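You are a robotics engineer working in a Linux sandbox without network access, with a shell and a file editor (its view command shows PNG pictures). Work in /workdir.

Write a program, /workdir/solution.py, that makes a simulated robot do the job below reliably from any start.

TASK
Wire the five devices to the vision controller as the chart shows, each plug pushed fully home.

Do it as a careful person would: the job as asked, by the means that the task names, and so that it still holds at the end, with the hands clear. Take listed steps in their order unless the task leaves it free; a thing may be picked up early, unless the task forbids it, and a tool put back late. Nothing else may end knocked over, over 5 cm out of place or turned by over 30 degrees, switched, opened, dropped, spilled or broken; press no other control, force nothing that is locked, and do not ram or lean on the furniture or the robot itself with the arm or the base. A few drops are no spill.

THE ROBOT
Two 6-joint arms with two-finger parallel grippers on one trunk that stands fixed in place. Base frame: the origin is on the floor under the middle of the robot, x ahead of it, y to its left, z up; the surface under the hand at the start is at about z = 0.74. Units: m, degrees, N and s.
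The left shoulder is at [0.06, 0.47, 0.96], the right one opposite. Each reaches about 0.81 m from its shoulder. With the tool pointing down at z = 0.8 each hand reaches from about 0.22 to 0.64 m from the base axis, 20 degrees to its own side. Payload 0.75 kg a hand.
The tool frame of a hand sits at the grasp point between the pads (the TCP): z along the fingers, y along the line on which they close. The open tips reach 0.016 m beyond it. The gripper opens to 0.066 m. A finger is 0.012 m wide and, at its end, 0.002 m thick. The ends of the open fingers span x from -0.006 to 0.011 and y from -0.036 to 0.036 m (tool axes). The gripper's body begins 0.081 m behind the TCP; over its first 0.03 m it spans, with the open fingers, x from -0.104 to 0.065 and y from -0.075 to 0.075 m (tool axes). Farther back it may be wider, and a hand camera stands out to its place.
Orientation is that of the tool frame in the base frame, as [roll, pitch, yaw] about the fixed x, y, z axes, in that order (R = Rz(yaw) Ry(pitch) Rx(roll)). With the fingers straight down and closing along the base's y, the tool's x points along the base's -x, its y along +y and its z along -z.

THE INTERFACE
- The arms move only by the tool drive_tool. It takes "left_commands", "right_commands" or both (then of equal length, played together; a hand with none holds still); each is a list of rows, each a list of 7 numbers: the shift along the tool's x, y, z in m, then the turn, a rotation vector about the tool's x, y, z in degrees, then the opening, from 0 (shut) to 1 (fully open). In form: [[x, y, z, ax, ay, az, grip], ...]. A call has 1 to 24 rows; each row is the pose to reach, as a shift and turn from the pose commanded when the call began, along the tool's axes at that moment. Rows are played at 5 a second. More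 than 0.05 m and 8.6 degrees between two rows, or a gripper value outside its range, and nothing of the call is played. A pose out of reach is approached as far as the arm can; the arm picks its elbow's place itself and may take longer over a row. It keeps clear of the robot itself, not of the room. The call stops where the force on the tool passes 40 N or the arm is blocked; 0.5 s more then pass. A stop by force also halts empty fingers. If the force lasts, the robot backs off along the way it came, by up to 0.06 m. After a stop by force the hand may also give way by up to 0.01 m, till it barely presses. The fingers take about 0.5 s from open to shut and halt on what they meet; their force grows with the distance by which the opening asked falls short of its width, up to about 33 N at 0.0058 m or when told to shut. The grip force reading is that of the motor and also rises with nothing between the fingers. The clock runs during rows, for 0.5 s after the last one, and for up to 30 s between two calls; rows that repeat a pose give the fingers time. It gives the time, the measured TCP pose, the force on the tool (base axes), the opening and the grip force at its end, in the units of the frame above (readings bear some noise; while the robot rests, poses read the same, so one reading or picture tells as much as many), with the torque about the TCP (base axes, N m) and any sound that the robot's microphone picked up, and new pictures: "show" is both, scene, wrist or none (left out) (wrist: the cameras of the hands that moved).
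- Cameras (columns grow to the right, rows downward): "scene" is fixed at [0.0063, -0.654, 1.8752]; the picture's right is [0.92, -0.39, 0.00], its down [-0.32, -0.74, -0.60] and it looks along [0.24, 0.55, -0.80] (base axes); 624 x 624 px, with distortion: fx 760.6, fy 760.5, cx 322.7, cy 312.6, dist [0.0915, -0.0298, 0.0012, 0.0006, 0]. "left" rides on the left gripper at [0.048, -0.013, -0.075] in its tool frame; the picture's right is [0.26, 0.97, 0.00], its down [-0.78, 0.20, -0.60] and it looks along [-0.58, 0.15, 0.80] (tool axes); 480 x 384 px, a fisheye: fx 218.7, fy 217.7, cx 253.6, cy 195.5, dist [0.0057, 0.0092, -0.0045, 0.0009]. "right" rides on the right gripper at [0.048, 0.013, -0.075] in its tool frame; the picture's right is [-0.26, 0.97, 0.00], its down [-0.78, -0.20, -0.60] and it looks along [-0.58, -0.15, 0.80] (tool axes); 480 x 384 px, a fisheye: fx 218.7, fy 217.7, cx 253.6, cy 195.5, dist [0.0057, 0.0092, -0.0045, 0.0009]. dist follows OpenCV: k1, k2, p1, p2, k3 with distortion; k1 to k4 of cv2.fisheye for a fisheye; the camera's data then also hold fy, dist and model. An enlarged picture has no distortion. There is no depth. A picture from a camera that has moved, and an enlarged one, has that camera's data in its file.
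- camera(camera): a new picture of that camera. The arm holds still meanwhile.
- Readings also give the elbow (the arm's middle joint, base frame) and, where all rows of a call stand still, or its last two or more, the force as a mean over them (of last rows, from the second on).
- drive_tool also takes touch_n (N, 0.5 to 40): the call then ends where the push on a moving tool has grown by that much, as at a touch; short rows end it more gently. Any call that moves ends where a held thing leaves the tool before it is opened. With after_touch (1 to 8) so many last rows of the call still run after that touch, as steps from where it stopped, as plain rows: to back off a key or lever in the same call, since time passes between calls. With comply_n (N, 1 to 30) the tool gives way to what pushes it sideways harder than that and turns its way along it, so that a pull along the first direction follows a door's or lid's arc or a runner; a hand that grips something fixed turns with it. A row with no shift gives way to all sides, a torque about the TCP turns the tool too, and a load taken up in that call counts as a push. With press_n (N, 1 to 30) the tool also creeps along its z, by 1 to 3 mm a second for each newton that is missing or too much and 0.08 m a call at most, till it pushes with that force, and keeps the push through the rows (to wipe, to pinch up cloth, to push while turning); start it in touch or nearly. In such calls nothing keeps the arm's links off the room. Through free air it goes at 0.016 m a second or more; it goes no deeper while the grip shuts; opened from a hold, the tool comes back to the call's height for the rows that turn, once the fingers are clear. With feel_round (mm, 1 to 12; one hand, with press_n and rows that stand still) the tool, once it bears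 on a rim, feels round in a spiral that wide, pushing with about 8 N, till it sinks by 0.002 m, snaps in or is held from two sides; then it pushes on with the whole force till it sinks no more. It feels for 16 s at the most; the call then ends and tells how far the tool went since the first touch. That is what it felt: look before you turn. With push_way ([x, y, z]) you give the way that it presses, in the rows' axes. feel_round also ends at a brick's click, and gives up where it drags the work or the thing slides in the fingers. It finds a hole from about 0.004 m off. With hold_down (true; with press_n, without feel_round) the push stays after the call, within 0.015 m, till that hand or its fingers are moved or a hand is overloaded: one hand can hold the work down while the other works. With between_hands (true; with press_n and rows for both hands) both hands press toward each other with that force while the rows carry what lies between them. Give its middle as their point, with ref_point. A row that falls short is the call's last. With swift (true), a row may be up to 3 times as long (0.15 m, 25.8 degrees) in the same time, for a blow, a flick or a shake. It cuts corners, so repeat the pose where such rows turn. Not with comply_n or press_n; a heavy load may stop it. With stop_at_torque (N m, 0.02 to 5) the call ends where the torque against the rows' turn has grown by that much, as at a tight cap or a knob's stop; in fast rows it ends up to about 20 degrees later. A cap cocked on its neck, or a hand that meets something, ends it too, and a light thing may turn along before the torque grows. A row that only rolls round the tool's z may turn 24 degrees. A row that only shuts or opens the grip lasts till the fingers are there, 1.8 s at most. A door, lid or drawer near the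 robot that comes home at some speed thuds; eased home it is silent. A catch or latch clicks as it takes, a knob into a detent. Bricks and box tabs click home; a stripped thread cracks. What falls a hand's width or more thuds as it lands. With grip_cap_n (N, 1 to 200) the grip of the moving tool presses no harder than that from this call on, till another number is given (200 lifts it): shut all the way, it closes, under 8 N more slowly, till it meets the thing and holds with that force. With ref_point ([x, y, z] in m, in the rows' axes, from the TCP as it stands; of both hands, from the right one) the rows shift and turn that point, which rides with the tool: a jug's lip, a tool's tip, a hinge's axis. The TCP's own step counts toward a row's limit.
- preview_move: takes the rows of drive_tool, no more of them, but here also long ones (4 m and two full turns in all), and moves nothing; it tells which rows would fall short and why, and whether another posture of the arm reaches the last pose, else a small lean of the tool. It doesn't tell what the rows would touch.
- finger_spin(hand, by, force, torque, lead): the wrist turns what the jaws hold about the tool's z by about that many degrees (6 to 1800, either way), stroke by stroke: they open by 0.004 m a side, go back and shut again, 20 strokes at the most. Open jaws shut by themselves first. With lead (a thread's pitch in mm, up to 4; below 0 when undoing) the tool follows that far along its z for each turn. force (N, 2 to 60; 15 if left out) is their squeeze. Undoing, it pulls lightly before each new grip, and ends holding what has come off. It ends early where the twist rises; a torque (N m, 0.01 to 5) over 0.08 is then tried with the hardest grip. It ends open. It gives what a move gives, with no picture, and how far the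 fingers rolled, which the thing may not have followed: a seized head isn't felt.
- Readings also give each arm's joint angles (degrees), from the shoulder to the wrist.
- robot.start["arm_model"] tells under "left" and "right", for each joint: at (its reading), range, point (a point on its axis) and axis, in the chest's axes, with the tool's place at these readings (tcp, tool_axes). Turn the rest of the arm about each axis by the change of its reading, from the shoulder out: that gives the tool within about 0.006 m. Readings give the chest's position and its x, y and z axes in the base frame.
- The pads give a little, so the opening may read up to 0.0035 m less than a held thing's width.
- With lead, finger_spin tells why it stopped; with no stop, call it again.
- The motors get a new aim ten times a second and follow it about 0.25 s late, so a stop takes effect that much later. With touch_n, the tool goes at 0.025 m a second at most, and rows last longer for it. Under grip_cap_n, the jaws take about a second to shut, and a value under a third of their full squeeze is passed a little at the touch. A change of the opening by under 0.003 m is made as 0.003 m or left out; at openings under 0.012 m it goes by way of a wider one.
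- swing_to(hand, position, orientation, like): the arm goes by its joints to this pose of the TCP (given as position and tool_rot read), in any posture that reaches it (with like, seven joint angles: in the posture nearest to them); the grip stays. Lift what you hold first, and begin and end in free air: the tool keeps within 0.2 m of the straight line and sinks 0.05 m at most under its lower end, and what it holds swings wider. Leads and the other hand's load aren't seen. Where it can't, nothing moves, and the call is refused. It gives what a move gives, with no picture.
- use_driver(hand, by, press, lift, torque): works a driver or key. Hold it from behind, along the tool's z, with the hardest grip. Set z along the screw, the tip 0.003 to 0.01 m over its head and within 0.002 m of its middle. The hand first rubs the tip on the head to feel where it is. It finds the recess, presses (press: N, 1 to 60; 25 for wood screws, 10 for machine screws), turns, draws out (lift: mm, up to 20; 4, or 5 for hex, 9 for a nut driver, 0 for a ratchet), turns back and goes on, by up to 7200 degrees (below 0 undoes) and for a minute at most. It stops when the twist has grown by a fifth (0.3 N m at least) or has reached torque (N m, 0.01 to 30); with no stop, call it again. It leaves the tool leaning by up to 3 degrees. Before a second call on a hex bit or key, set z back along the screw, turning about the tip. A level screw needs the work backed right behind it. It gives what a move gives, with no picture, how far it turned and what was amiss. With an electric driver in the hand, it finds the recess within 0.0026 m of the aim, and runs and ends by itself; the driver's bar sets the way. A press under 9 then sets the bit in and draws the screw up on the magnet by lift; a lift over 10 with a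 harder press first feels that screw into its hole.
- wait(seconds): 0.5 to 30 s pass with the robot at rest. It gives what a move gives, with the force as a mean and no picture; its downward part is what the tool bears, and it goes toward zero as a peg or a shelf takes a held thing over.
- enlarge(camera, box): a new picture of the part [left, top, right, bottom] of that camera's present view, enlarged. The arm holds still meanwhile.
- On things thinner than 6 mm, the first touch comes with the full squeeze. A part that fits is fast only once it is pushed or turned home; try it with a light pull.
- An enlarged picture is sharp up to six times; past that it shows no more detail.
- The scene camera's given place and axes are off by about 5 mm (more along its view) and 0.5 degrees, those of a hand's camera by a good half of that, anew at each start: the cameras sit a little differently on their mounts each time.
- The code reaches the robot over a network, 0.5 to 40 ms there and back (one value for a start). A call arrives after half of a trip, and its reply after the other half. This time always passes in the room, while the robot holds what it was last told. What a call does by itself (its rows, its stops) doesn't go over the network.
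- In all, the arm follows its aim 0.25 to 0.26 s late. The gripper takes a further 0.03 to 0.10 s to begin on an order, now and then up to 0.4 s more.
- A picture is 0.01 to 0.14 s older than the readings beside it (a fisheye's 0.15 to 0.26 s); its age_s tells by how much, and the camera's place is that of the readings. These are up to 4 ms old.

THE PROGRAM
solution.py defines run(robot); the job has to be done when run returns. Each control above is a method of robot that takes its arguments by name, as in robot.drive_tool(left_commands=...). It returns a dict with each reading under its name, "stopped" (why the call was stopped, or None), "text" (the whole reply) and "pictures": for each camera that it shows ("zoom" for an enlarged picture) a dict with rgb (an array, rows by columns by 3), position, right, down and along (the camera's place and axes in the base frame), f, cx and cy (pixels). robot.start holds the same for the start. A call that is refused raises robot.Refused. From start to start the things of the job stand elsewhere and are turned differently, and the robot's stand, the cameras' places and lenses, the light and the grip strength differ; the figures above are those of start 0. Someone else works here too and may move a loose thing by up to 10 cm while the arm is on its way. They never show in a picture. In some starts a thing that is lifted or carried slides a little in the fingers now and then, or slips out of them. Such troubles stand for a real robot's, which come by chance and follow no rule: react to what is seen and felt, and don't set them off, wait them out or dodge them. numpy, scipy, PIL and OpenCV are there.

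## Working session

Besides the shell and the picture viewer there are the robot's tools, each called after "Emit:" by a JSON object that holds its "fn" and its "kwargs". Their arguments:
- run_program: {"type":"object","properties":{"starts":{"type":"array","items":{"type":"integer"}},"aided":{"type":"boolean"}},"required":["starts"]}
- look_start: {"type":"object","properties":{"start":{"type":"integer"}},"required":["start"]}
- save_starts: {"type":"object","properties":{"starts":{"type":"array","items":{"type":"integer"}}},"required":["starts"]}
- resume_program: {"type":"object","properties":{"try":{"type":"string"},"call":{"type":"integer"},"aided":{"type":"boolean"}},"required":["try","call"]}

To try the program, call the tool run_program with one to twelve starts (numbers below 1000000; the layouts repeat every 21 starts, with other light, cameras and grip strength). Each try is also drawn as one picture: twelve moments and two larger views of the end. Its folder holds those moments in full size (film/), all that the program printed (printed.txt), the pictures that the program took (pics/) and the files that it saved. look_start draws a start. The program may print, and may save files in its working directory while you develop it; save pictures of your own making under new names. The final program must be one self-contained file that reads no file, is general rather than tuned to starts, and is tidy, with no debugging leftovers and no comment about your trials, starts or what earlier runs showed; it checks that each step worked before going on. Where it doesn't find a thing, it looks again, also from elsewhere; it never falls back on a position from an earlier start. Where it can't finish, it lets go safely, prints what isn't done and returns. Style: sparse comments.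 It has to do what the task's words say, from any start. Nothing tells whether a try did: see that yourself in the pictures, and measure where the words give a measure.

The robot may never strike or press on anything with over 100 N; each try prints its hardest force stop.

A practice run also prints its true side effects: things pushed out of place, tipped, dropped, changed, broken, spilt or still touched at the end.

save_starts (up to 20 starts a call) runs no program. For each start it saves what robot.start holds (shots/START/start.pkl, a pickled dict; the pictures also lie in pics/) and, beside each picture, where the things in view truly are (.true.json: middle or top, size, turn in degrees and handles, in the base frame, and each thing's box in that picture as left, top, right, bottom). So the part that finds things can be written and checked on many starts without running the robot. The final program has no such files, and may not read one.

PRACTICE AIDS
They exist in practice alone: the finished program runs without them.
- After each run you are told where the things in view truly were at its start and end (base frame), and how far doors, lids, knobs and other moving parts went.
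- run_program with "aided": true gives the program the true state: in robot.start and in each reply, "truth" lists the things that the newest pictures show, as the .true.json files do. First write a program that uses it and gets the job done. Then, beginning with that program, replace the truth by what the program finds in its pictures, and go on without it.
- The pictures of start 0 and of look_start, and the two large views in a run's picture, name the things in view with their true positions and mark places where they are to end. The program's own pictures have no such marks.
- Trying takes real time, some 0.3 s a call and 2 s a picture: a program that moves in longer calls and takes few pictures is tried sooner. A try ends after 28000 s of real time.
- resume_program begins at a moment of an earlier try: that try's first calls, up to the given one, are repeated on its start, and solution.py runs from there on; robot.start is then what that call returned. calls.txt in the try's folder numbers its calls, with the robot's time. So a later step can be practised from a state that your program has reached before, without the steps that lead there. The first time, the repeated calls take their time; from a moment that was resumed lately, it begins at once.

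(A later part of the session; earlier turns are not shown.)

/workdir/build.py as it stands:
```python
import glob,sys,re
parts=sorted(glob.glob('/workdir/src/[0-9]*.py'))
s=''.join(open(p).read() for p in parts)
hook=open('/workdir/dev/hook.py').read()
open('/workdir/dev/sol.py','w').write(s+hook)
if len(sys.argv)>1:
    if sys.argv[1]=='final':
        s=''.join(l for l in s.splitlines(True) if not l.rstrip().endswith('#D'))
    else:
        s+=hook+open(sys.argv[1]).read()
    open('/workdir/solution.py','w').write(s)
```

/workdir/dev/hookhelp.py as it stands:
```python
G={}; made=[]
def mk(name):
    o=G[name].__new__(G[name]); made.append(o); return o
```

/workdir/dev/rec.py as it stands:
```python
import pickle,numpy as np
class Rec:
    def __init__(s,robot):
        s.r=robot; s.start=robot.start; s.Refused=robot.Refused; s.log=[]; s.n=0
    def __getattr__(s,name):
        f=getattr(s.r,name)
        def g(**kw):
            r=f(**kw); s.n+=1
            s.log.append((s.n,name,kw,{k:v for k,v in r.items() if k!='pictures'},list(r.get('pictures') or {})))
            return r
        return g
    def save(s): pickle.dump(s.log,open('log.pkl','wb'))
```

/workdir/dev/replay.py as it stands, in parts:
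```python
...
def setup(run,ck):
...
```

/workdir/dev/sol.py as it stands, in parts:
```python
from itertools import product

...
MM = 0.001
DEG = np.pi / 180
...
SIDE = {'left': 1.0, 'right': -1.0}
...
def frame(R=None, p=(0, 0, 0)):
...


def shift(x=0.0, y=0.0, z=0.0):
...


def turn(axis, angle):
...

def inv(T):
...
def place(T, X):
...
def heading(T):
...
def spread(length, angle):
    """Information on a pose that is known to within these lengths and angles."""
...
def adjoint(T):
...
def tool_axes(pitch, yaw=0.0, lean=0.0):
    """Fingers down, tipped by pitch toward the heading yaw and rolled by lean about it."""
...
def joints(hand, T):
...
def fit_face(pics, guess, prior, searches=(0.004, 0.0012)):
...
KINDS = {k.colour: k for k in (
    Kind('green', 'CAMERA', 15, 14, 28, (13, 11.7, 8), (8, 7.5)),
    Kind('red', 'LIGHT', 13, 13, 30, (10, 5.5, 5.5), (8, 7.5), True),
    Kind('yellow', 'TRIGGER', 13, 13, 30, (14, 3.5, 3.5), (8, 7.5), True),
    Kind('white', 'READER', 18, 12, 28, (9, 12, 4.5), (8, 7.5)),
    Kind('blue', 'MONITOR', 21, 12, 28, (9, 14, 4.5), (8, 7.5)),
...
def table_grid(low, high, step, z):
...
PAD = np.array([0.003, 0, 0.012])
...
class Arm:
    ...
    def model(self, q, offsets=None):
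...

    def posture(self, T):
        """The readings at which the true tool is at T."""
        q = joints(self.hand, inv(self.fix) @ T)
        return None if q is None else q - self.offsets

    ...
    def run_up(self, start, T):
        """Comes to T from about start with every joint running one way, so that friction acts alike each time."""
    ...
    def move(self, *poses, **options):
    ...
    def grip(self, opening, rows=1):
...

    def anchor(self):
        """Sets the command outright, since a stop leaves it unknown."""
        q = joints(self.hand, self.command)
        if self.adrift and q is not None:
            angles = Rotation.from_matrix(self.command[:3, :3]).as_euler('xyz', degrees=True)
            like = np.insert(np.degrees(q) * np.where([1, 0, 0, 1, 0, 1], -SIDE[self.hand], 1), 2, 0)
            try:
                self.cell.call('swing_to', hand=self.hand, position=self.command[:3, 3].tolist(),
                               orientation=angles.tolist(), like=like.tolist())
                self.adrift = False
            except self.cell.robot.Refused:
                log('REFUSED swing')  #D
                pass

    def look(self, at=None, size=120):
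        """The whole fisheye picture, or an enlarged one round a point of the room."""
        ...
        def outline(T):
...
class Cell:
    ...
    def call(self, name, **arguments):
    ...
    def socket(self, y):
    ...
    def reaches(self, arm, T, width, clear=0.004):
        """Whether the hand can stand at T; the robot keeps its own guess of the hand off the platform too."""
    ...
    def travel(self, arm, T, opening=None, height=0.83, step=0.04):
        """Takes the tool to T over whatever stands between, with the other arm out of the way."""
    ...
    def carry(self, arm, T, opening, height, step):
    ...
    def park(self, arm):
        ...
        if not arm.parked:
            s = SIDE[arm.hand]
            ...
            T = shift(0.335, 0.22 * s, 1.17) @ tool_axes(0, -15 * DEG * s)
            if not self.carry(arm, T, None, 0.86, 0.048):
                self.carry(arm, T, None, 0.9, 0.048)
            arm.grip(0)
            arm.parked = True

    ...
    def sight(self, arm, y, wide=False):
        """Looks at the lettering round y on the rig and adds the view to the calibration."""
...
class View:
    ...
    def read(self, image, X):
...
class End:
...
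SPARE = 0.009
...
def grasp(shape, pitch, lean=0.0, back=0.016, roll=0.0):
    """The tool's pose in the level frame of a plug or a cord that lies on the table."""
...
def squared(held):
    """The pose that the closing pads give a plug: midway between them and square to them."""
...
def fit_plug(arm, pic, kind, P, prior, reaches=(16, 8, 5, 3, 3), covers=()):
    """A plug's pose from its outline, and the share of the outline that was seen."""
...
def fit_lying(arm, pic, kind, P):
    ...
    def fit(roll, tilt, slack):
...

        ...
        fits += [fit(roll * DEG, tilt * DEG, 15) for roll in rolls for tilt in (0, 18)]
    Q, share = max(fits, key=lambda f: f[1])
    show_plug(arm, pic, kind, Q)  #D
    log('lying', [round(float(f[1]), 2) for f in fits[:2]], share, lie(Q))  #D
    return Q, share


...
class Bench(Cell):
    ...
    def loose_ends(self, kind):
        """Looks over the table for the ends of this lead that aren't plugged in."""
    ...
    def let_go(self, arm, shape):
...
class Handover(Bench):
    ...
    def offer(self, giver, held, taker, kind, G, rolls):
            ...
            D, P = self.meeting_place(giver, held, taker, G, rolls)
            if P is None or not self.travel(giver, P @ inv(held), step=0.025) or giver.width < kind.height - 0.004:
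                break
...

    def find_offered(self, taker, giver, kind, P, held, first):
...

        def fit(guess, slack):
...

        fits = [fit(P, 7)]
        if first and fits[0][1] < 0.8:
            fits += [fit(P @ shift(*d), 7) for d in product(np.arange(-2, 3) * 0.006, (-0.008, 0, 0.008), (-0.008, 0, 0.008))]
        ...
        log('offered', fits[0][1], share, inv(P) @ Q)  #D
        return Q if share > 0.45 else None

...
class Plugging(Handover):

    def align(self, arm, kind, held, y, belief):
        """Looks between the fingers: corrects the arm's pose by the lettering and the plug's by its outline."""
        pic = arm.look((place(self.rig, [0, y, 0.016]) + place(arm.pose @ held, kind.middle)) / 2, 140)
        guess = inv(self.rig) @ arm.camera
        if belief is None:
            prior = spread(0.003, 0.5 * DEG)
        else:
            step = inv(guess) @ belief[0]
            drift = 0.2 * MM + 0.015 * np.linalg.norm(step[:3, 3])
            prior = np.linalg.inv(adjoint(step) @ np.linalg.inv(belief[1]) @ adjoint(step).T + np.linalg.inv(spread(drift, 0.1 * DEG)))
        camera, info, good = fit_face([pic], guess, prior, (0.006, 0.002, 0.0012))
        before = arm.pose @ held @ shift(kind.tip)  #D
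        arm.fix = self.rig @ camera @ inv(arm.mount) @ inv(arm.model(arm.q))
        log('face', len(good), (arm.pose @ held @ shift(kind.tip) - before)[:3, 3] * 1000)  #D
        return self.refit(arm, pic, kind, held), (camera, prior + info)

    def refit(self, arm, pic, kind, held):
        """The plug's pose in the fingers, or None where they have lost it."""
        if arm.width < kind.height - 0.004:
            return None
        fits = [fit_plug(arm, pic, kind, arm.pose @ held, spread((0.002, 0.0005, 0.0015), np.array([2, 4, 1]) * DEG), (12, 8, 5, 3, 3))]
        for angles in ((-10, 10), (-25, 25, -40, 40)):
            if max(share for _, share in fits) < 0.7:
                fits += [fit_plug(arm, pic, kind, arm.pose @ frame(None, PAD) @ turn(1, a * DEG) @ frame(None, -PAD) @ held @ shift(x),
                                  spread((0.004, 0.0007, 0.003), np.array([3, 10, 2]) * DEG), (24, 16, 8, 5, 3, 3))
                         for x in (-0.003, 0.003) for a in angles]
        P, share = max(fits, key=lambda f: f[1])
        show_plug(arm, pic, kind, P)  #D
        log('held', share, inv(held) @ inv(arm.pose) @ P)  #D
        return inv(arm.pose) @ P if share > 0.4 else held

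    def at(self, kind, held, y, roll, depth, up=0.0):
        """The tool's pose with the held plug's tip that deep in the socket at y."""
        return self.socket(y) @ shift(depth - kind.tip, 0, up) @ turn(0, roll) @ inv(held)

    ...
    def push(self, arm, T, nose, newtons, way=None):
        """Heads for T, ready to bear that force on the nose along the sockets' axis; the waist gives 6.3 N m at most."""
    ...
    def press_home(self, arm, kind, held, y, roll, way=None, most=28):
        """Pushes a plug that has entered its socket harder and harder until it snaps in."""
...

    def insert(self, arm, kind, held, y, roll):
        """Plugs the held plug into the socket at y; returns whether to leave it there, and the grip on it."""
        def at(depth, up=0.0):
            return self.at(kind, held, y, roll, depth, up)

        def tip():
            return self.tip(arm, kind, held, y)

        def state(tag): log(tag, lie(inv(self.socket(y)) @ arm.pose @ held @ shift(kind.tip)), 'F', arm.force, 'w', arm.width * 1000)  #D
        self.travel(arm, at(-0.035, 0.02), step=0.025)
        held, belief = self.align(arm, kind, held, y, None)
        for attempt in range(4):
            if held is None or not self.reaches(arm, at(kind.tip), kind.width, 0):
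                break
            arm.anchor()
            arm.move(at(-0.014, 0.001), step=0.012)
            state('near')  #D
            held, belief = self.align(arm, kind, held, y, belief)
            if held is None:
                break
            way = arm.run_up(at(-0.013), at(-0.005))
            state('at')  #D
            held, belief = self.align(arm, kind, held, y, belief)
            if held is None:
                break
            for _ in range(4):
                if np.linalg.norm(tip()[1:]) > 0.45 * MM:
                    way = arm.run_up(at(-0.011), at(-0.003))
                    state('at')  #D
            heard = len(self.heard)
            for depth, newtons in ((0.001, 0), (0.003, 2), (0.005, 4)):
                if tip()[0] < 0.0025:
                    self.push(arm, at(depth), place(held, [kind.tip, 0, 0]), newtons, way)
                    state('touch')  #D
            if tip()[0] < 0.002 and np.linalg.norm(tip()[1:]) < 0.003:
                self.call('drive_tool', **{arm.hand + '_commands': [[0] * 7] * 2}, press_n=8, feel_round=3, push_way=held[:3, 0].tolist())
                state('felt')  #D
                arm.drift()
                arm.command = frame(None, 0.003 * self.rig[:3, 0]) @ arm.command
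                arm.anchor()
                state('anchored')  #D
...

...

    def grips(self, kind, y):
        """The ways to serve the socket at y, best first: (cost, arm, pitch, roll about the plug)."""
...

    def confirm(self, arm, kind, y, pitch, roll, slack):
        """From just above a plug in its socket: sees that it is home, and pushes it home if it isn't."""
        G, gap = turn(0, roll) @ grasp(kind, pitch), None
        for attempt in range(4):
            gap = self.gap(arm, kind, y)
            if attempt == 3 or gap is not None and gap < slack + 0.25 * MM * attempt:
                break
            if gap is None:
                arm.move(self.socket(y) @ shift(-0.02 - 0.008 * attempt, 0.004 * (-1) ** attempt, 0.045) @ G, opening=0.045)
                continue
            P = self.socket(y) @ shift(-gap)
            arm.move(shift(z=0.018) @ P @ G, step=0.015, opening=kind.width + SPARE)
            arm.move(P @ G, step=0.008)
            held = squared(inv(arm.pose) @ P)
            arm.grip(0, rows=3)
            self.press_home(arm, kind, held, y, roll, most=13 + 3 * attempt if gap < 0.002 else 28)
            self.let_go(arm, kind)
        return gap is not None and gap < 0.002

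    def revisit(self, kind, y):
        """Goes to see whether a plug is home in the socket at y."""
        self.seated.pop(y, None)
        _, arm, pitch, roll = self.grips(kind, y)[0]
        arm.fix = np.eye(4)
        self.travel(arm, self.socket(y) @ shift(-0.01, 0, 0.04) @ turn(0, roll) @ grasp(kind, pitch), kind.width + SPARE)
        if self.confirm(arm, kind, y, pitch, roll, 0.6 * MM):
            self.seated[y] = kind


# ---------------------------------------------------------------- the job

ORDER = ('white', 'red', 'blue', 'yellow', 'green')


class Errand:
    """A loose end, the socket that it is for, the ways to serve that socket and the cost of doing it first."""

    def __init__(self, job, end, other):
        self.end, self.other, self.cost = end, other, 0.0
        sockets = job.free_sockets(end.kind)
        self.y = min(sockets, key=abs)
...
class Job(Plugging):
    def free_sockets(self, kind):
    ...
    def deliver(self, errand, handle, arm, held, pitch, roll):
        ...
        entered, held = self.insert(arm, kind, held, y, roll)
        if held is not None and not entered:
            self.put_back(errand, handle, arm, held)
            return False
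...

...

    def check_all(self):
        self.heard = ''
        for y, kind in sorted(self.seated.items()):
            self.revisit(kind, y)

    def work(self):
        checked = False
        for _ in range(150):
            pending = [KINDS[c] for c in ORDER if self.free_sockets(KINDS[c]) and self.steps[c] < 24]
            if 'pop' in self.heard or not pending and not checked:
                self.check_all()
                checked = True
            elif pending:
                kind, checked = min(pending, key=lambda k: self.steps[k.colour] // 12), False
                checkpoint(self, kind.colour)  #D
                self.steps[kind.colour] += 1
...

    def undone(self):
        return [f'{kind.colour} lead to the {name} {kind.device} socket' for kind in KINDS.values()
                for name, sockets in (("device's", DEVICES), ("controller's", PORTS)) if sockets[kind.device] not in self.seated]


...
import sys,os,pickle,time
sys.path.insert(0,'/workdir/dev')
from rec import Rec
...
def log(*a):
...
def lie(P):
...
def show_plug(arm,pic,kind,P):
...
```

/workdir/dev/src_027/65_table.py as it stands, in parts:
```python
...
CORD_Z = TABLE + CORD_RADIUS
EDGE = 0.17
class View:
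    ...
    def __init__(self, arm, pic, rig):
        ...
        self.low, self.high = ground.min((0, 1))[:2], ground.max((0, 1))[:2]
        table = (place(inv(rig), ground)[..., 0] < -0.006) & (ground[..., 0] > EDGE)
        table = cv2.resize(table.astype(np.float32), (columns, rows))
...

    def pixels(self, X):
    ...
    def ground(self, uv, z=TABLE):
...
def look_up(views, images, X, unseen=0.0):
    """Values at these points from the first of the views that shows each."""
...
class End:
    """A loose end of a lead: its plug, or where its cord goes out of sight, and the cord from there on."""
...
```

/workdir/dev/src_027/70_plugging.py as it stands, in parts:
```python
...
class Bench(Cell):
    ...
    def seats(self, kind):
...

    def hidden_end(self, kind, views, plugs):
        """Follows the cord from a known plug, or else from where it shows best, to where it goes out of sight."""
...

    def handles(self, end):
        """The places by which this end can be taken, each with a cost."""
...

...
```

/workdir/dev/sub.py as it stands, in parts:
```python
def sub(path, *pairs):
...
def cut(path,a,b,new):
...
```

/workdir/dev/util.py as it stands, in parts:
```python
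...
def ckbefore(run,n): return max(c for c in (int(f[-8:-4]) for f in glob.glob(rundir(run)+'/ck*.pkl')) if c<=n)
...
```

View /workdir/view/a.png

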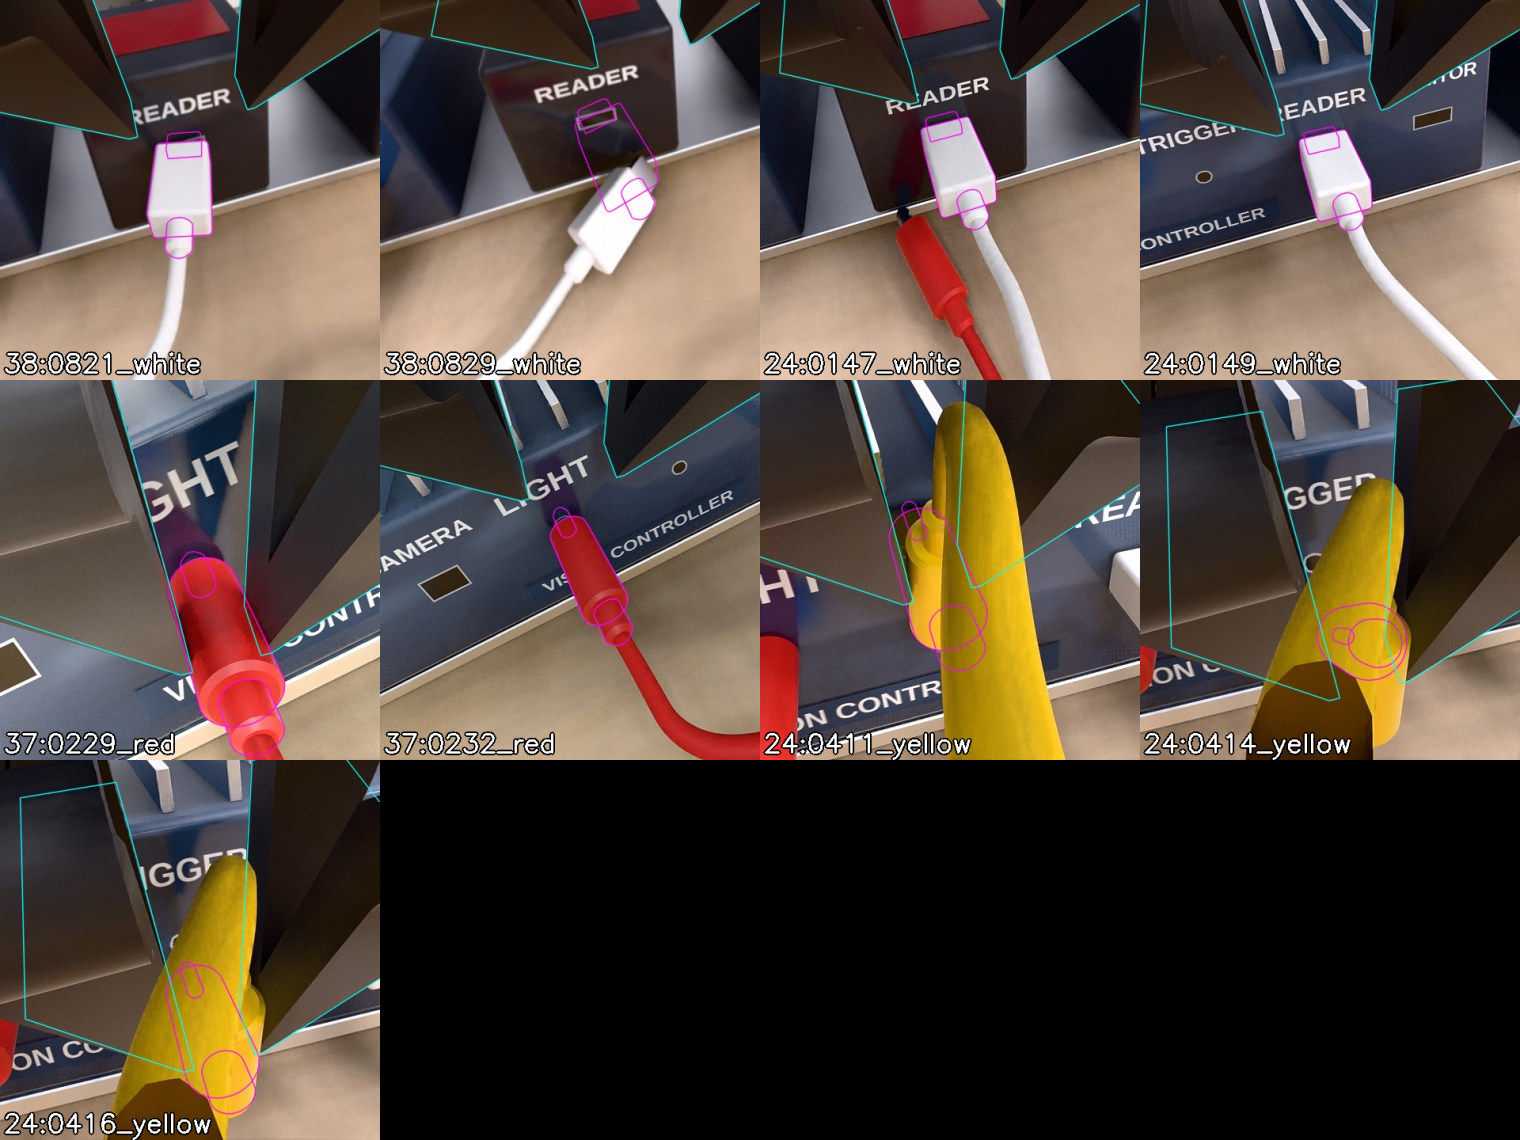

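```bash
cd /workdir; cat dev/sub.py; cat dev/replay.py; cat > /tmp/e1.py <<'E'
import sys; sys.path.insert(0,'/workdir/dev')
from sub import sub
sub('/workdir/src/50_arm.py',
('''        """Sets the command outright, since a stop leaves it unknown."""
        q = joints(self.hand, self.command)
        if self.adrift and q is not None:
''','''        """Sets the command outright, since it wanders from call to call and a stop leaves it unknown."""
        q, self.adrift = joints(self.hand, self.command), True
        if q is not None:
'''),
('''            try:
                self.cell.call('swing_to', hand=self.hand, position=self.command[:3, 3].tolist(),
                               orientation=angles.tolist(), like=like.tolist())
                self.adrift = False
            except self.cell.robot.Refused:
                log('REFUSED swing')  #D
                pass
''','''            with suppress(self.cell.robot.Refused):
                self.cell.call('swing_to', hand=self.hand, position=self.command[:3, 3].tolist(),
                               orientation=angles.tolist(), like=like.tolist())
                self.adrift = False
            if self.adrift: log('REFUSED swing')  #D
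'''))
sub('/workdir/src/10_geometry.py',('from itertools import product','from contextlib import suppress\nfrom itertools import product'))
sub('/workdir/src/60_cell.py',
('''            if not self.carry(arm, T, None, 0.86, 0.048):
                self.carry(arm, T, None, 0.9, 0.048)
            arm.grip(0)
''','''            if self.carry(arm, T, None, 0.88, 0.048) or self.carry(arm, T, None, 0.92, 0.048):
                arm.anchor()
            arm.grip(0)
'''))
s=open('/workdir/src/80_job.py').read()
a=s.index('    def align('); b=s.index('    def at(')
s=s[:a]+'''    def align(self, arm, kind, held, y, belief):
        """Looks between the fingers: corrects the arm's pose by the lettering and the plug's by its outline."""
        pic = arm.look((place(self.rig, [0, y, 0.016]) + place(arm.pose @ held, kind.middle)) / 2, 140)
        guess = inv(self.rig) @ arm.camera
        if belief is None:
            prior = spread(0.003, 0.5 * DEG)
        else:
            step = inv(guess) @ belief[0]
            drift = spread(0.2 * MM + 0.015 * np.linalg.norm(step[:3, 3]), 0.1 * DEG)
            prior = np.linalg.inv(adjoint(step) @ np.linalg.inv(belief[1]) @ adjoint(step).T + np.linalg.inv(drift))
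        camera, info, good = fit_face([pic], guess, prior, (0.006, 0.002, 0.0012))
        before = arm.pose @ held @ shift(kind.tip)  #D
        arm.stands_at(self.rig @ camera)
        log('face', len(good), (arm.pose @ held @ shift(kind.tip) - before)[:3, 3] * 1000)  #D
        return self.refit(arm, pic, kind, held), (camera, prior + info)

    def refit(self, arm, pic, kind, held):
        """The plug's pose in the fingers, or None where it doesn't show there."""
        if not arm.holds(kind):
            return None
        close = spread((0.002, 0.0005, 0.0015), np.array([2, 4, 1]) * DEG)
        wide = spread((0.004, 0.0007, 0.003), np.array([3, 10, 2]) * DEG)
        fits = [fit_plug(arm, pic, kind, arm.pose @ held, close, (12, 8, 5, 3, 3))]
        for angles in ((-10, 10), (-25, 25, -40, 40)):
            if max(share for _, share in fits) < 0.7:
                guesses = [frame(None, PAD) @ turn(1, a * DEG) @ frame(None, -PAD) @ held @ shift(x)
                           for x in (-0.003, 0.003) for a in angles]
                fits += [fit_plug(arm, pic, kind, arm.pose @ guess, wide, (24, 16, 8, 5, 3, 3)) for guess in guesses]
        P, share = max(fits, key=lambda f: f[1])
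        show_plug(arm, pic, kind, P)  #D
        log('held', share, inv(held) @ inv(arm.pose) @ P)  #D
        return inv(arm.pose) @ P if share > 0.4 else None

'''+s[b:]
a=s.index('    def insert('); b=s.index('    def grips(')
s=s[:a]+'''    def insert(self, arm, kind, held, y, roll):
        """Plugs the held plug into the socket at y; returns whether to leave it there, and the grip on it."""
        belief = None

        def at(depth, up=0.0):
            return self.at(kind, held, y, roll, depth, up)

        def tip():
            return self.tip(arm, kind, held, y)

        def look():
            nonlocal held, belief
            found, belief = self.align(arm, kind, held, y, belief)
            held = held if found is None else found
            return found is not None

        def state(tag): log(tag, lie(inv(self.socket(y)) @ arm.pose @ held @ shift(kind.tip)), 'F', arm.force, 'w', arm.width * 1000)  #D
        self.travel(arm, at(-0.035, 0.02), step=0.025)
        look()
        for attempt in range(4):
            if not arm.holds(kind) or not self.reaches(arm, at(kind.tip), kind.width, 0):
                break
            if attempt or arm.adrift:
                arm.anchor()
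            arm.move(at(-0.014, 0.001), step=0.012)
            state('near')  #D
            seen = look()
            way = arm.run_up(at(-0.013), at(-0.005))
            state('at')  #D
            if not (look() or seen and arm.holds(kind)):
                break
            for _ in range(4):
                if np.linalg.norm(tip()[1:]) > 0.45 * MM:
                    way = arm.run_up(at(-0.011), at(-0.003))
                    state('at')  #D
            heard = len(self.heard)
            for depth, newtons in ((0.001, 0), (0.003, 2), (0.005, 4)):
                if tip()[0] < 0.0025:
                    self.push(arm, at(depth), place(held, [kind.tip, 0, 0]), newtons, way)
                    state('touch')  #D
            if tip()[0] < 0.002 and np.linalg.norm(tip()[1:]) < 0.003:
                arm.feel_round(held[:3, 0])
                state('felt')  #D
            snapped = 'snap' in self.heard[heard:]
            if snapped or tip()[0] > 0.002 and np.linalg.norm(tip()[1:]) < 0.004:
                snapped |= self.press_home(arm, kind, held, y, roll, way, 6 if snapped else 28)
            if not snapped:
                look()
            if snapped or not arm.holds(kind) or tip()[0] > 0.005 and np.linalg.norm(tip()[1:]) < 0.003:
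                if not snapped: log('entered')  #D
                return True, held
            state('missed')  #D
            clear = frame(None, -self.rig[:3, 0] * (max(0, tip()[0]) + 0.004)) @ arm.pose
            arm.move(clear, at(-0.02, 0.002), step=0.008, learn=0)
        return False, held

    def seating(self, arm, kind, y, size=170):
        """The plug's pose in the frame of the socket at y, as a picture shows it; None where it shows no plug there."""
        arm.fix = np.eye(4)
        pic = arm.look(place(self.rig, [-0.01, y, 0.003]), size)
        camera, _, good = fit_face([pic], inv(self.rig) @ arm.camera, spread(0.004, 0.7 * DEG), (0.009, 0.003, 0.0012))
        arm.stands_at(self.rig @ camera)
        fits, prior = [], spread((0.004, 0.0007, 0.0007), np.array([3, 4, 5]) * DEG)
        for out, yaw in product((0, kind.tip / 2), (0, 8, -8)):
            if not fits or max(share for _, share in fits) < 0.8:
                fits.append(fit_plug(arm, pic, kind, self.socket(y) @ turn(2, yaw * DEG) @ shift(-out), prior))
        P, share = max(fits, key=lambda f: f[1])
        show_plug(arm, pic, kind, P)  #D
        log('gap' if size == 170 else 'high', len(good), share, lie(inv(self.socket(y)) @ P))  #D
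        return inv(self.socket(y)) @ P if share > 0.45 and len(good) > 2 else None

'''+s[b:]
a=s.index('    def confirm('); b=s.index('\n\n# ---------------------------------------------------------------- the job')
s=s[:a]+'''    def confirm(self, arm, kind, y, pitch, roll, slack):
        """From just above a plug in its socket: sees that it is home, and pushes it home if it isn't."""
        G, gap = turn(0, roll) @ grasp(kind, pitch), None
        for attempt in range(4):
            S = self.seating(arm, kind, y)
            gap = None if S is None else -S[0, 3]
            if attempt == 3 or gap is not None and gap < slack + 0.25 * MM * attempt:
                break
            if gap is None:
                arm.move(self.socket(y) @ shift(-0.02 - 0.008 * attempt, 0.004 * (-1) ** attempt, 0.045) @ G, opening=0.045)
                continue
            askew = heading(S) * (abs(heading(S)) > 5 * DEG)
            P = self.socket(y) @ shift(-gap) @ turn(2, askew)
            arm.move(shift(z=0.018) @ P @ G, step=0.015, opening=kind.width + SPARE + 0.02 * abs(askew))
            arm.move(P @ G, step=0.008)
            held = squared(inv(arm.pose) @ P)
            arm.grip(0, rows=3)
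            if arm.holds(kind):
                self.press_home(arm, kind, held, y, roll, most=13 + 3 * attempt if gap < 0.002 else 28)
            self.let_go(arm, kind)
        return gap is not None and gap < 0.002

    def revisit(self, kind, y):
        """Goes down to see whether a plug is home in the socket at y."""
        self.seated.pop(y, None)
        _, arm, pitch, roll = self.grips(kind, y)[0]
        arm.fix = np.eye(4)
        self.travel(arm, self.socket(y) @ shift(-0.01, 0, 0.04) @ turn(0, roll) @ grasp(kind, pitch), kind.width + SPARE, 0.88)
        if self.confirm(arm, kind, y, pitch, roll, 0.8 * MM):
            self.seated[y] = kind

    def looks_home(self, kind, y, slack):
        """The same from so high up that the fingers touch no cord, from several sides if in doubt."""
        arm, gaps = self.arms['left' if y > 0 else 'right'], []
        for aside in np.array([0.02, 0.06, -0.02]) * SIDE[arm.hand]:
            arm.fix = np.eye(4)
            poses = [self.socket(y) @ shift(x, aside, 0.105) @ tool_axes(pitch * DEG)
                     for x, pitch in ((-0.045, 20), (-0.045, 30), (-0.06, 10))]
            T = next((T for T in poses if self.reaches(arm, T, 0.045, 0.015)), None)
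            S = self.seating(arm, kind, y, 130) if T is not None and self.travel(arm, T, 0.045, 0.88) else None
            gaps += [] if S is None else [-S[0, 3]]
            if gaps and np.mean(gaps) < slack:
                return True
        return False
'''+s[b:]
open('/workdir/src/80_job.py','w').write(s)
sub('/workdir/src/80_job.py',
('''        if held is not None and not entered:
''','''        if arm.holds(kind) and not entered:
'''),
('''    def check_all(self):
        self.heard = ''
        for y, kind in sorted(self.seated.items()):
            self.revisit(kind, y)

    def work(self):
        checked = False
        for _ in range(150):
            pending = [KINDS[c] for c in ORDER if self.free_sockets(KINDS[c]) and self.steps[c] < 24]
            if 'pop' in self.heard or not pending and not checked:
                self.check_all()
                checked = True
            elif pending:
                kind, checked = min(pending, key=lambda k: self.steps[k.colour] // 12), False
''','''    def check_all(self, slack):
        """Looks at all plugs that are in and sees to those in doubt; returns whether there was none."""
        self.heard = ''
        doubtful = [(y, kind) for y, kind in sorted(self.seated.items()) if not self.looks_home(kind, y, slack)]
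        for y, kind in doubtful:
            self.revisit(kind, y)
        return not doubtful

    def work(self):
        checks = 0
        for _ in range(150):
            pending = [KINDS[c] for c in ORDER if self.free_sockets(KINDS[c]) and self.steps[c] < 30]
            if 'pop' in self.heard:
                self.check_all(1.2 * MM)
            elif pending:
                kind, checks = min(pending, key=lambda k: self.steps[k.colour] // 12), 0
'''),
('''            else:
                break

    def undone''','''            elif checks == 3 or self.check_all((0.9 + 0.3 * checks) * MM) and 'pop' not in self.heard:
                break
            else:
                checks += 1

    def undone'''))
sub('/workdir/src/50_arm.py',
('''    def posture(self, T):''','''    def stands_at(self, camera):
        """Corrects the pose so that the camera is there."""
        self.fix = camera @ inv(self.mount) @ inv(self.model(self.q))

    def holds(self, kind):
        return self.width > kind.height - 0.004

    def posture(self, T):'''),
('''    def anchor(self):''','''    def feel_round(self, way):
        """Feels for a hole that lies this way in the tool's axes, and stays there in light touch."""
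        self.cell.call('drive_tool', **{self.hand + '_commands': [[0] * 7] * 2}, press_n=8, feel_round=3, push_way=way.tolist())
        self.drift()
        self.command = self.command @ frame(None, 0.003 * way)
        self.anchor()

    def anchor(self):'''))
sub('/workdir/src/75_handover.py',
("or giver.width < kind.height - 0.004:","or not giver.holds(kind):"),
('''        Q, share = max(fits, key=lambda f: f[1])
        if share < 0.8:
            Q, share = max([(Q, share)] + [fit(Q @ turn(0, a * DEG), 15) for a in (-25, 25)], key=lambda f: f[1])
''','''        Q, share = max(fits, key=merit)
        if share < 0.8:
            Q, share = max([(Q, share)] + [fit(Q @ turn(0, a * DEG), 15) for a in (-25, 25)], key=merit)
'''),
('''        fits = [fit(P, 7)]
''','''        def merit(found):
            return found[1] - 10 * np.linalg.norm((found[0] - P)[:3, 3])

        fits = [fit(P, 7)]
'''),
("return Q if share > 0.45 else None","return Q if merit((Q, share)) > 0.3 else None"))
E
python3 /tmp/e1.py; python3 build.py; cd dev; cat > t43.py <<'E'
from replay import *
import sol
run,n=sys.argv[1],int(sys.argv[2]); ck=ckbefore(run,n)
job=setup(run,ck); ends=job.loose_ends(KINDS[sys.argv[3]])
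E
python3 t43.py 027_start38 751 white
```

```text
def sub(path, *pairs):
    path='/workdir/'+path; s=open(path).read()
    for a,b in pairs:
        assert s.count(a)==1,(path,s.count(a),a[:70])
        s=s.replace(a,b)
    open(path,'w').write(s)
def cut(path,a,b,new):
    path='/workdir/'+path; s=open(path).read(); i=s.index(a); j=s.index(b,i) if b else len(s)
    open(path,'w').write(s[:i]+new+s[j:])
# replay.py run ck : replans one step offline from the recorded pictures
from util import *
import sol
class Stop(Exception): pass
class Mock:
    Refused=Stop
    def __init__(s,run,n): s.run=run; s.n=n; s.c=calls(run)
    def __getattr__(s,name):
        def g(**kw):
            if name=='enlarge':
                while s.c[s.n+1][1]!='enlarge': s.n+=1
            elif s.c[s.n+1][1]!=name: return dict(stopped=None)
            s.n+=1; r=dict(s.c[s.n][3])
            if name=='enlarge':
                d=rundir(s.run); F=sorted(glob.glob(d+'/pics/*.png'),key=lambda f:int(os.path.basename(f).split('_')[0]))
                ns=[n for n,l in s.c.items() for _ in l[4]]; f=F[len(F)-len(ns):][ns.index(s.n)]
                j=json.load(open(f[:-3]+'json')); j['rgb']=cv2.imread(f)[...,::-1]; r['pictures']={'zoom':j}
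            return r
        return g
def setup(run,ck):
    job=restore(None,rundir(run)+'/ck%04d.pkl'%ck); job.robot=Mock(run,ck)
    for a in job.arms.values(): a.fix=np.eye(4)
    if not hasattr(job,'rolls'): job.rolls=0; job.failed=[]; job.steps=dict.fromkeys(KINDS,0)
    job.phantoms=getattr(job,'phantoms',[]); job.close_ups=getattr(job,'close_ups',[])
    return job
if __name__=='__main__':
    job=setup(sys.argv[1],int(sys.argv[2]))
    def stop(*a,**k): raise Stop
    job.pick=stop; t=time.time()
    try: job.step(KINDS[sys.argv[3]])
    except Stop: pass
    print('cpu',time.time()-t)
ends whiteTraceback (most recent call last):
  File "/tmp/e1.py", line 3, in <module>
    sub('/workdir/src/50_arm.py',
    ~~~^^^^^^^^^^^^^^^^^^^^^^^^^^
    ('''        """Sets the command outright, since a stop leaves it unknown."""
    ^^^^^^^^^^^^^^^^^^^^^^^^^^^^^^^^^^^^^^^^^^^^^^^^^^^^^^^^^^^^^^^^^^^^^^^^^^^^
    ...<17 lines>...
                if self.adrift: log('REFUSED swing')  #D
                ^^^^^^^^^^^^^^^^^^^^^^^^^^^^^^^^^^^^^^^^
    '''))
    ^^^^^
  File "/workdir/dev/sub.py", line 2, in sub
    path='/workdir/'+path; s=open(path).read()
                             ~~~~^^^^^^
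FileNotFoundError: [Errno 2] No such file or directory: '/workdir//workdir/src/50_arm.py'
```

```bash
cd /workdir; sed -i "s#sub('/workdir/src#sub('src#" /tmp/e1.py; python3 /tmp/e1.py && python3 build.py; cd dev; cat > t43.py <<'E'
from replay import *
import sol
run,n=sys.argv[1],int(sys.argv[2]); ck=ckbefore(run,n)
job=setup(run,ck); old=sol.trace
def trace(views,colour,start,angle,*a):
    r=old(views,colour,start,angle,*a); print('trace',start*1000,angle/DEG,len(r)); return r
sol.trace=trace
ends=job.loose_ends(KINDS[sys.argv[3]])
E
python3 t43.py 027_start38 751 white
```

```text
trace [ 504.36 -191.85  742.3 ] 179.94045551121326 0
ends white
```

View /workdir/view/t.jpg

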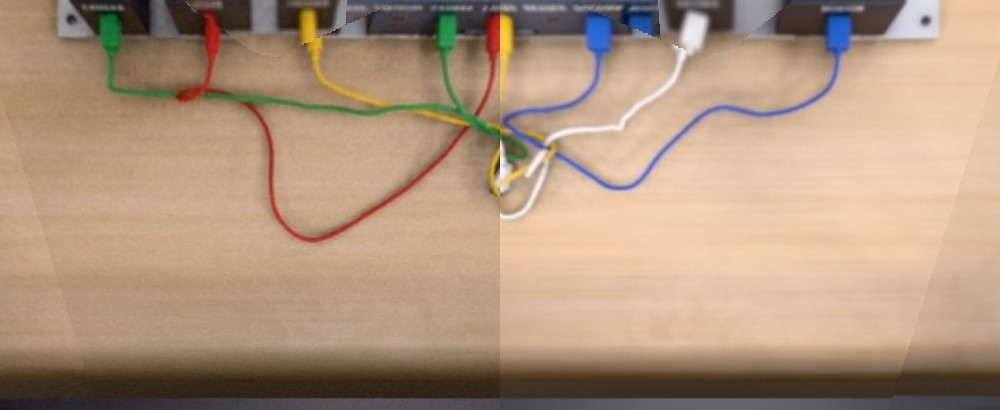

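```bash
cd /workdir; cat > /tmp/e2.py <<'E'
import sys; sys.path.insert(0,'/workdir/dev')
from sub import sub,cut
cut('src/70_plugging.py','    def hidden_end(','    def handles(','''    def cord_starts(self, kind, views, plugs):
        """Ways to begin following a cord, best first: behind a known plug, else where the cord shows best."""
        for P, back, aside in product(plugs, (0.006, 0.025), (0, 0.01, -0.01)):
            boot = place(P, [-kind.length - back, aside, 0])
            order = sorted(views, key=lambda v: abs(v.eye[1] - boot[1]) + (v.read(v.open, boot[None, None]).item() < 0.9))
            yield order, order[0].ground(order[0].pixels(boot), CORD_Z), [heading(P) + np.pi]
        grid = table_grid((0.2, -0.6), (self.rig[0, 3] - 0.02, 0.6), 2 * MM, CORD_Z)
        seen = cv2.blur(look_up(views, [view.colours[kind.colour] for view in views], grid), (3, 3))
        yield views, grid[np.unravel_index(seen.argmax(), seen.shape)], np.arange(6) * 60 * DEG

    def hidden_end(self, kind, views, plugs):
        """Follows the cord to where it goes out of sight."""
        for order, start, angles in self.cord_starts(kind, views, plugs):
            cord = max((trace(order, kind.colour, start, angle, kind.reach, 0.05) for angle in angles), key=len)
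            cord = [F @ turn(2, np.pi) for F in cord[::-1]]
            if len(cord) > 12 and all(np.linalg.norm((cord[0] - P)[:2, 3]) > 0.05 for P in self.seats(kind)):
                return [End(kind, order, cord[0], cord)]
        return []

''')
sub('src/65_table.py',("& (ground[..., 0] > EDGE)","& (ground[..., 0] > EDGE) & (np.abs(ground[..., 1]) < 0.64)"))
E
python3 /tmp/e2.py; python3 build.py; cd dev; python3 t43.py 027_start38 751 white; python3 t22.py 027 38:751 38:771
```

```text
trace [ 504.36 -191.85  742.3 ] 179.94045551121326 0
trace [ 504.37 -180.98  742.3 ] 179.94045551121326 41
ends white (False, '[386.4 -30.0 147.4]', 41)
38:751 3s errands (-0.066, 0.0) 11r || MOVE white right -0.066 [425 -65 108] tow 0.055 [10 0.0] to [420 -255 98]
38:771 2s errands (-0.066, 0.0) 0.7p 2.3p 4.8p || PLUG white right -0.066 [445 -276 110] (0.016, 0) [20 0.0 -0.0 0.0]
```

View /workdir/view/t.jpg

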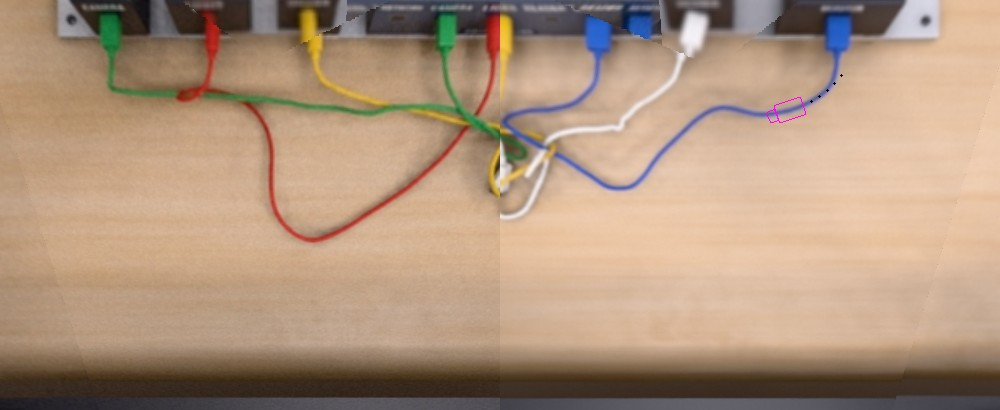

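```bash
cd /workdir; awk '($1>=97 && $1<=112) || ($1>=558 && $1<=580) || ($1>=756 && $1<=800)' runs/027_start37/log.txt | cut -c1-170; python3 dev/tv.py 027_start37 2 97 293 301 337 647 659 738 760 772 835 873 891
```

```text
97 gap 15 0.202 [-2.8 -0.4 -0.1 0.4 0.2 0.8]
97 option left -0.066 7.07 4.25 0.037 0
97 option right -0.066 8.06 2.61 0.037 0
97 option left -0.066 7.86 4.28 0 0.015
97 option right -0.066 8.42 2.92 0 0.015
97 option left -0.066 7.3 4.09 0 0.025
97 option right -0.066 8.32 2.64 0 0.025
97 errands (-0.066, 0.0) 11.3r 10.7r
97 MOVE white right -0.066 [513.0 -49.4 -60.0] (0.037, 0.0) [10.0 30.0] to [300.0 -150.0 179.8]
99 lying [0.99, 0.66] 0.993 [513.4 -50.3 745.3 0.6 -0.6 -62.6]
99 hindrance 0.037 0
101 lying [0.91, 0.44] 0.909 [512.7 -50.6 745.3 0.5 -0.6 -62.6]
102 down [-0.8 1.4 0.1] [-3.6 -4.3 3.2]
103 grip 5.7
104 STOP right stopped in row 3 (right hand): the held thing left the tool; the commanded pose is now the measured one []
104 lay [336.1 -143.9 766.6 149.6 8.6 -5.2] 0
106 CHECKPOINT white
112 ends white 0.74 (True, '[508.8 -47.4 -70.0]', 60)
112 option left -0.066 8.23 4.48 0.037 0
112 option right -0.066 8.57 2.39 0.037 0
112 option left -0.066 8.1 4.33 0 0.015
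112 option right -0.066 8.8 2.71 0 0.015
112 option left -0.066 9.52 4.31 0 0.015
112 option right -0.066 8.69 2.69 0 0.015
112 errands (-0.066, 0.0) 12.7r 11.0r
112 MOVE white right -0.066 [508.8 -47.4 -70.0] (0.037, 0.0) [10.0 30.0] to [300.0 -150.0 168.2]
558 ends yellow 0.88 (True, '[191.2 -75.8 -170.0]', 60) (False, '[405.2 78.1 144.8]', 56)
558 errands (-0.022, 0.9) (0.188, 4.0) 4.9p 5.5p 9.3p
558 PLUG yellow left 0.188 [191.2 -75.8 -170.0] (0.016, 0) [25.0 0.0 0.0 0.0]
563 lying [1.0] 0.998 [191.0 -75.0 744.6 -0.3 2.6 -172.8]
563 hindrance 0.016 0
565 lying [1.0] 1 [190.9 -74.6 744.3 -0.8 3.3 -172.7]
566 down [-0.1 1.2 -0.4] [-2.8 6.9 2.2]
567 grip 11.6
567 inhand 0
569 STOP left stopped in row 4 (left hand): the force on the tool passed its limit at 40 N (the readings are from after the stop); the commanded pose is now the measured 
570 face 0 [-0.0 -0.0 -0.0]
570 held 0 [-0.0 0.0 -0.0 -0.0 0.0 -0.0]
573 near [-19.1 -7.9 2.0 -0.2 -0.1 -1.1] F [3.6 -6.9 -5.2] w 11.6
574 face 5 [1.1 -0.4 0.8]
574 held 0.96 [-0.4 -0.1 -1.8 -0.0 2.8 -0.5]
575 at [-9.6 -8.4 0.2 0.2 0.2 -1.2] F [-5.4 1.8 1.1] w 11.6
576 face 3 [0.0 -0.0 0.2]
576 held 0.972 [0.0 -0.0 -0.1 0.0 0.1 -0.0]
577 at [-8.9 -7.9 -1.9 0.2 -0.1 -1.4] F [-5.1 1.0 2.5] w 11.6
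578 at [-7.5 -8.7 -0.3 0.1 -0.1 -1.4] F [-5.2 1.9 0.8] w 11.6
579 at [-7.9 -8.2 -0.7 -0.1 0.1 -1.3] F [-5.3 2.5 1.4] w 11.6
580 at [-8.2 -7.7 -1.4 -0.0 -0.2 -1.4] F [-5.3 1.5 1.1] w 11.6
760 ends green 0.49 (True, '[418.0 70.2 -90.0]', 4)
760 option left 0.375 15.2 0.764 0.003 0
760 errands (0.375, 0.0) 15.9r
760 MOVE green left 0.375 [418.0 70.2 -90.0] (0.003, 0) [30.0 0.0] to [315.0 105.0 -122.5]
764 lying [0.2, 0.18] 0.225 [413.5 70.0 746.3 87.0 20.2 -88.3]
764 gone
764 CHECKPOINT green
772 ends green 0.47 (True, '[401.0 130.8 120.0]', 26)
772 option left 0.375 9.42 0.764 0 0.045
772 option left 0.375 9.01 0.731 0 0.045
772 errands (0.375, 0.0) 10.2r 9.7r
772 MOVE green left 0.375 [463.8 96.3 7.3] cord 0.045 [10.0 0.0] to [412.9 104.2 -22.0]
778 cord 0.733 [-11.5 -14.6 26.0 0.0 0.0 -10.0]
778 hindrance 0 0
778 hindrance 0 0
780 down [-0.6 1.8 -1.9] [-5.5 7.3 1.0]
781 grip 2.6
783 HEARD pop
783 STOP left stopped in row 4 (left hand): the force on the tool passed its limit at 40 N (the readings are from after the stop); the commanded pose is now the measured 
787 lay [413.7 103.9 763.8 180.0 10.0 158.0] 2.6
793 gap 6 0.915 [-1.2 0.4 -0.1 0.1 0.5 -5.5]
797 push 6 [8.9 0.2 -0.6 -0.0 0.3 0.0] [-16.9 -3.4 6.7]
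798 push 10 [9.0 0.3 -0.7 -0.0 0.3 0.0] [-10.5 1.0 1.3]
799 push 13 [8.9 0.3 -0.6 -0.2 0.1 0.1] [-5.2 3.1 -3.8]
800 relax [8.9 0.2 -0.5] [-5.5 0.3 2.4]
```

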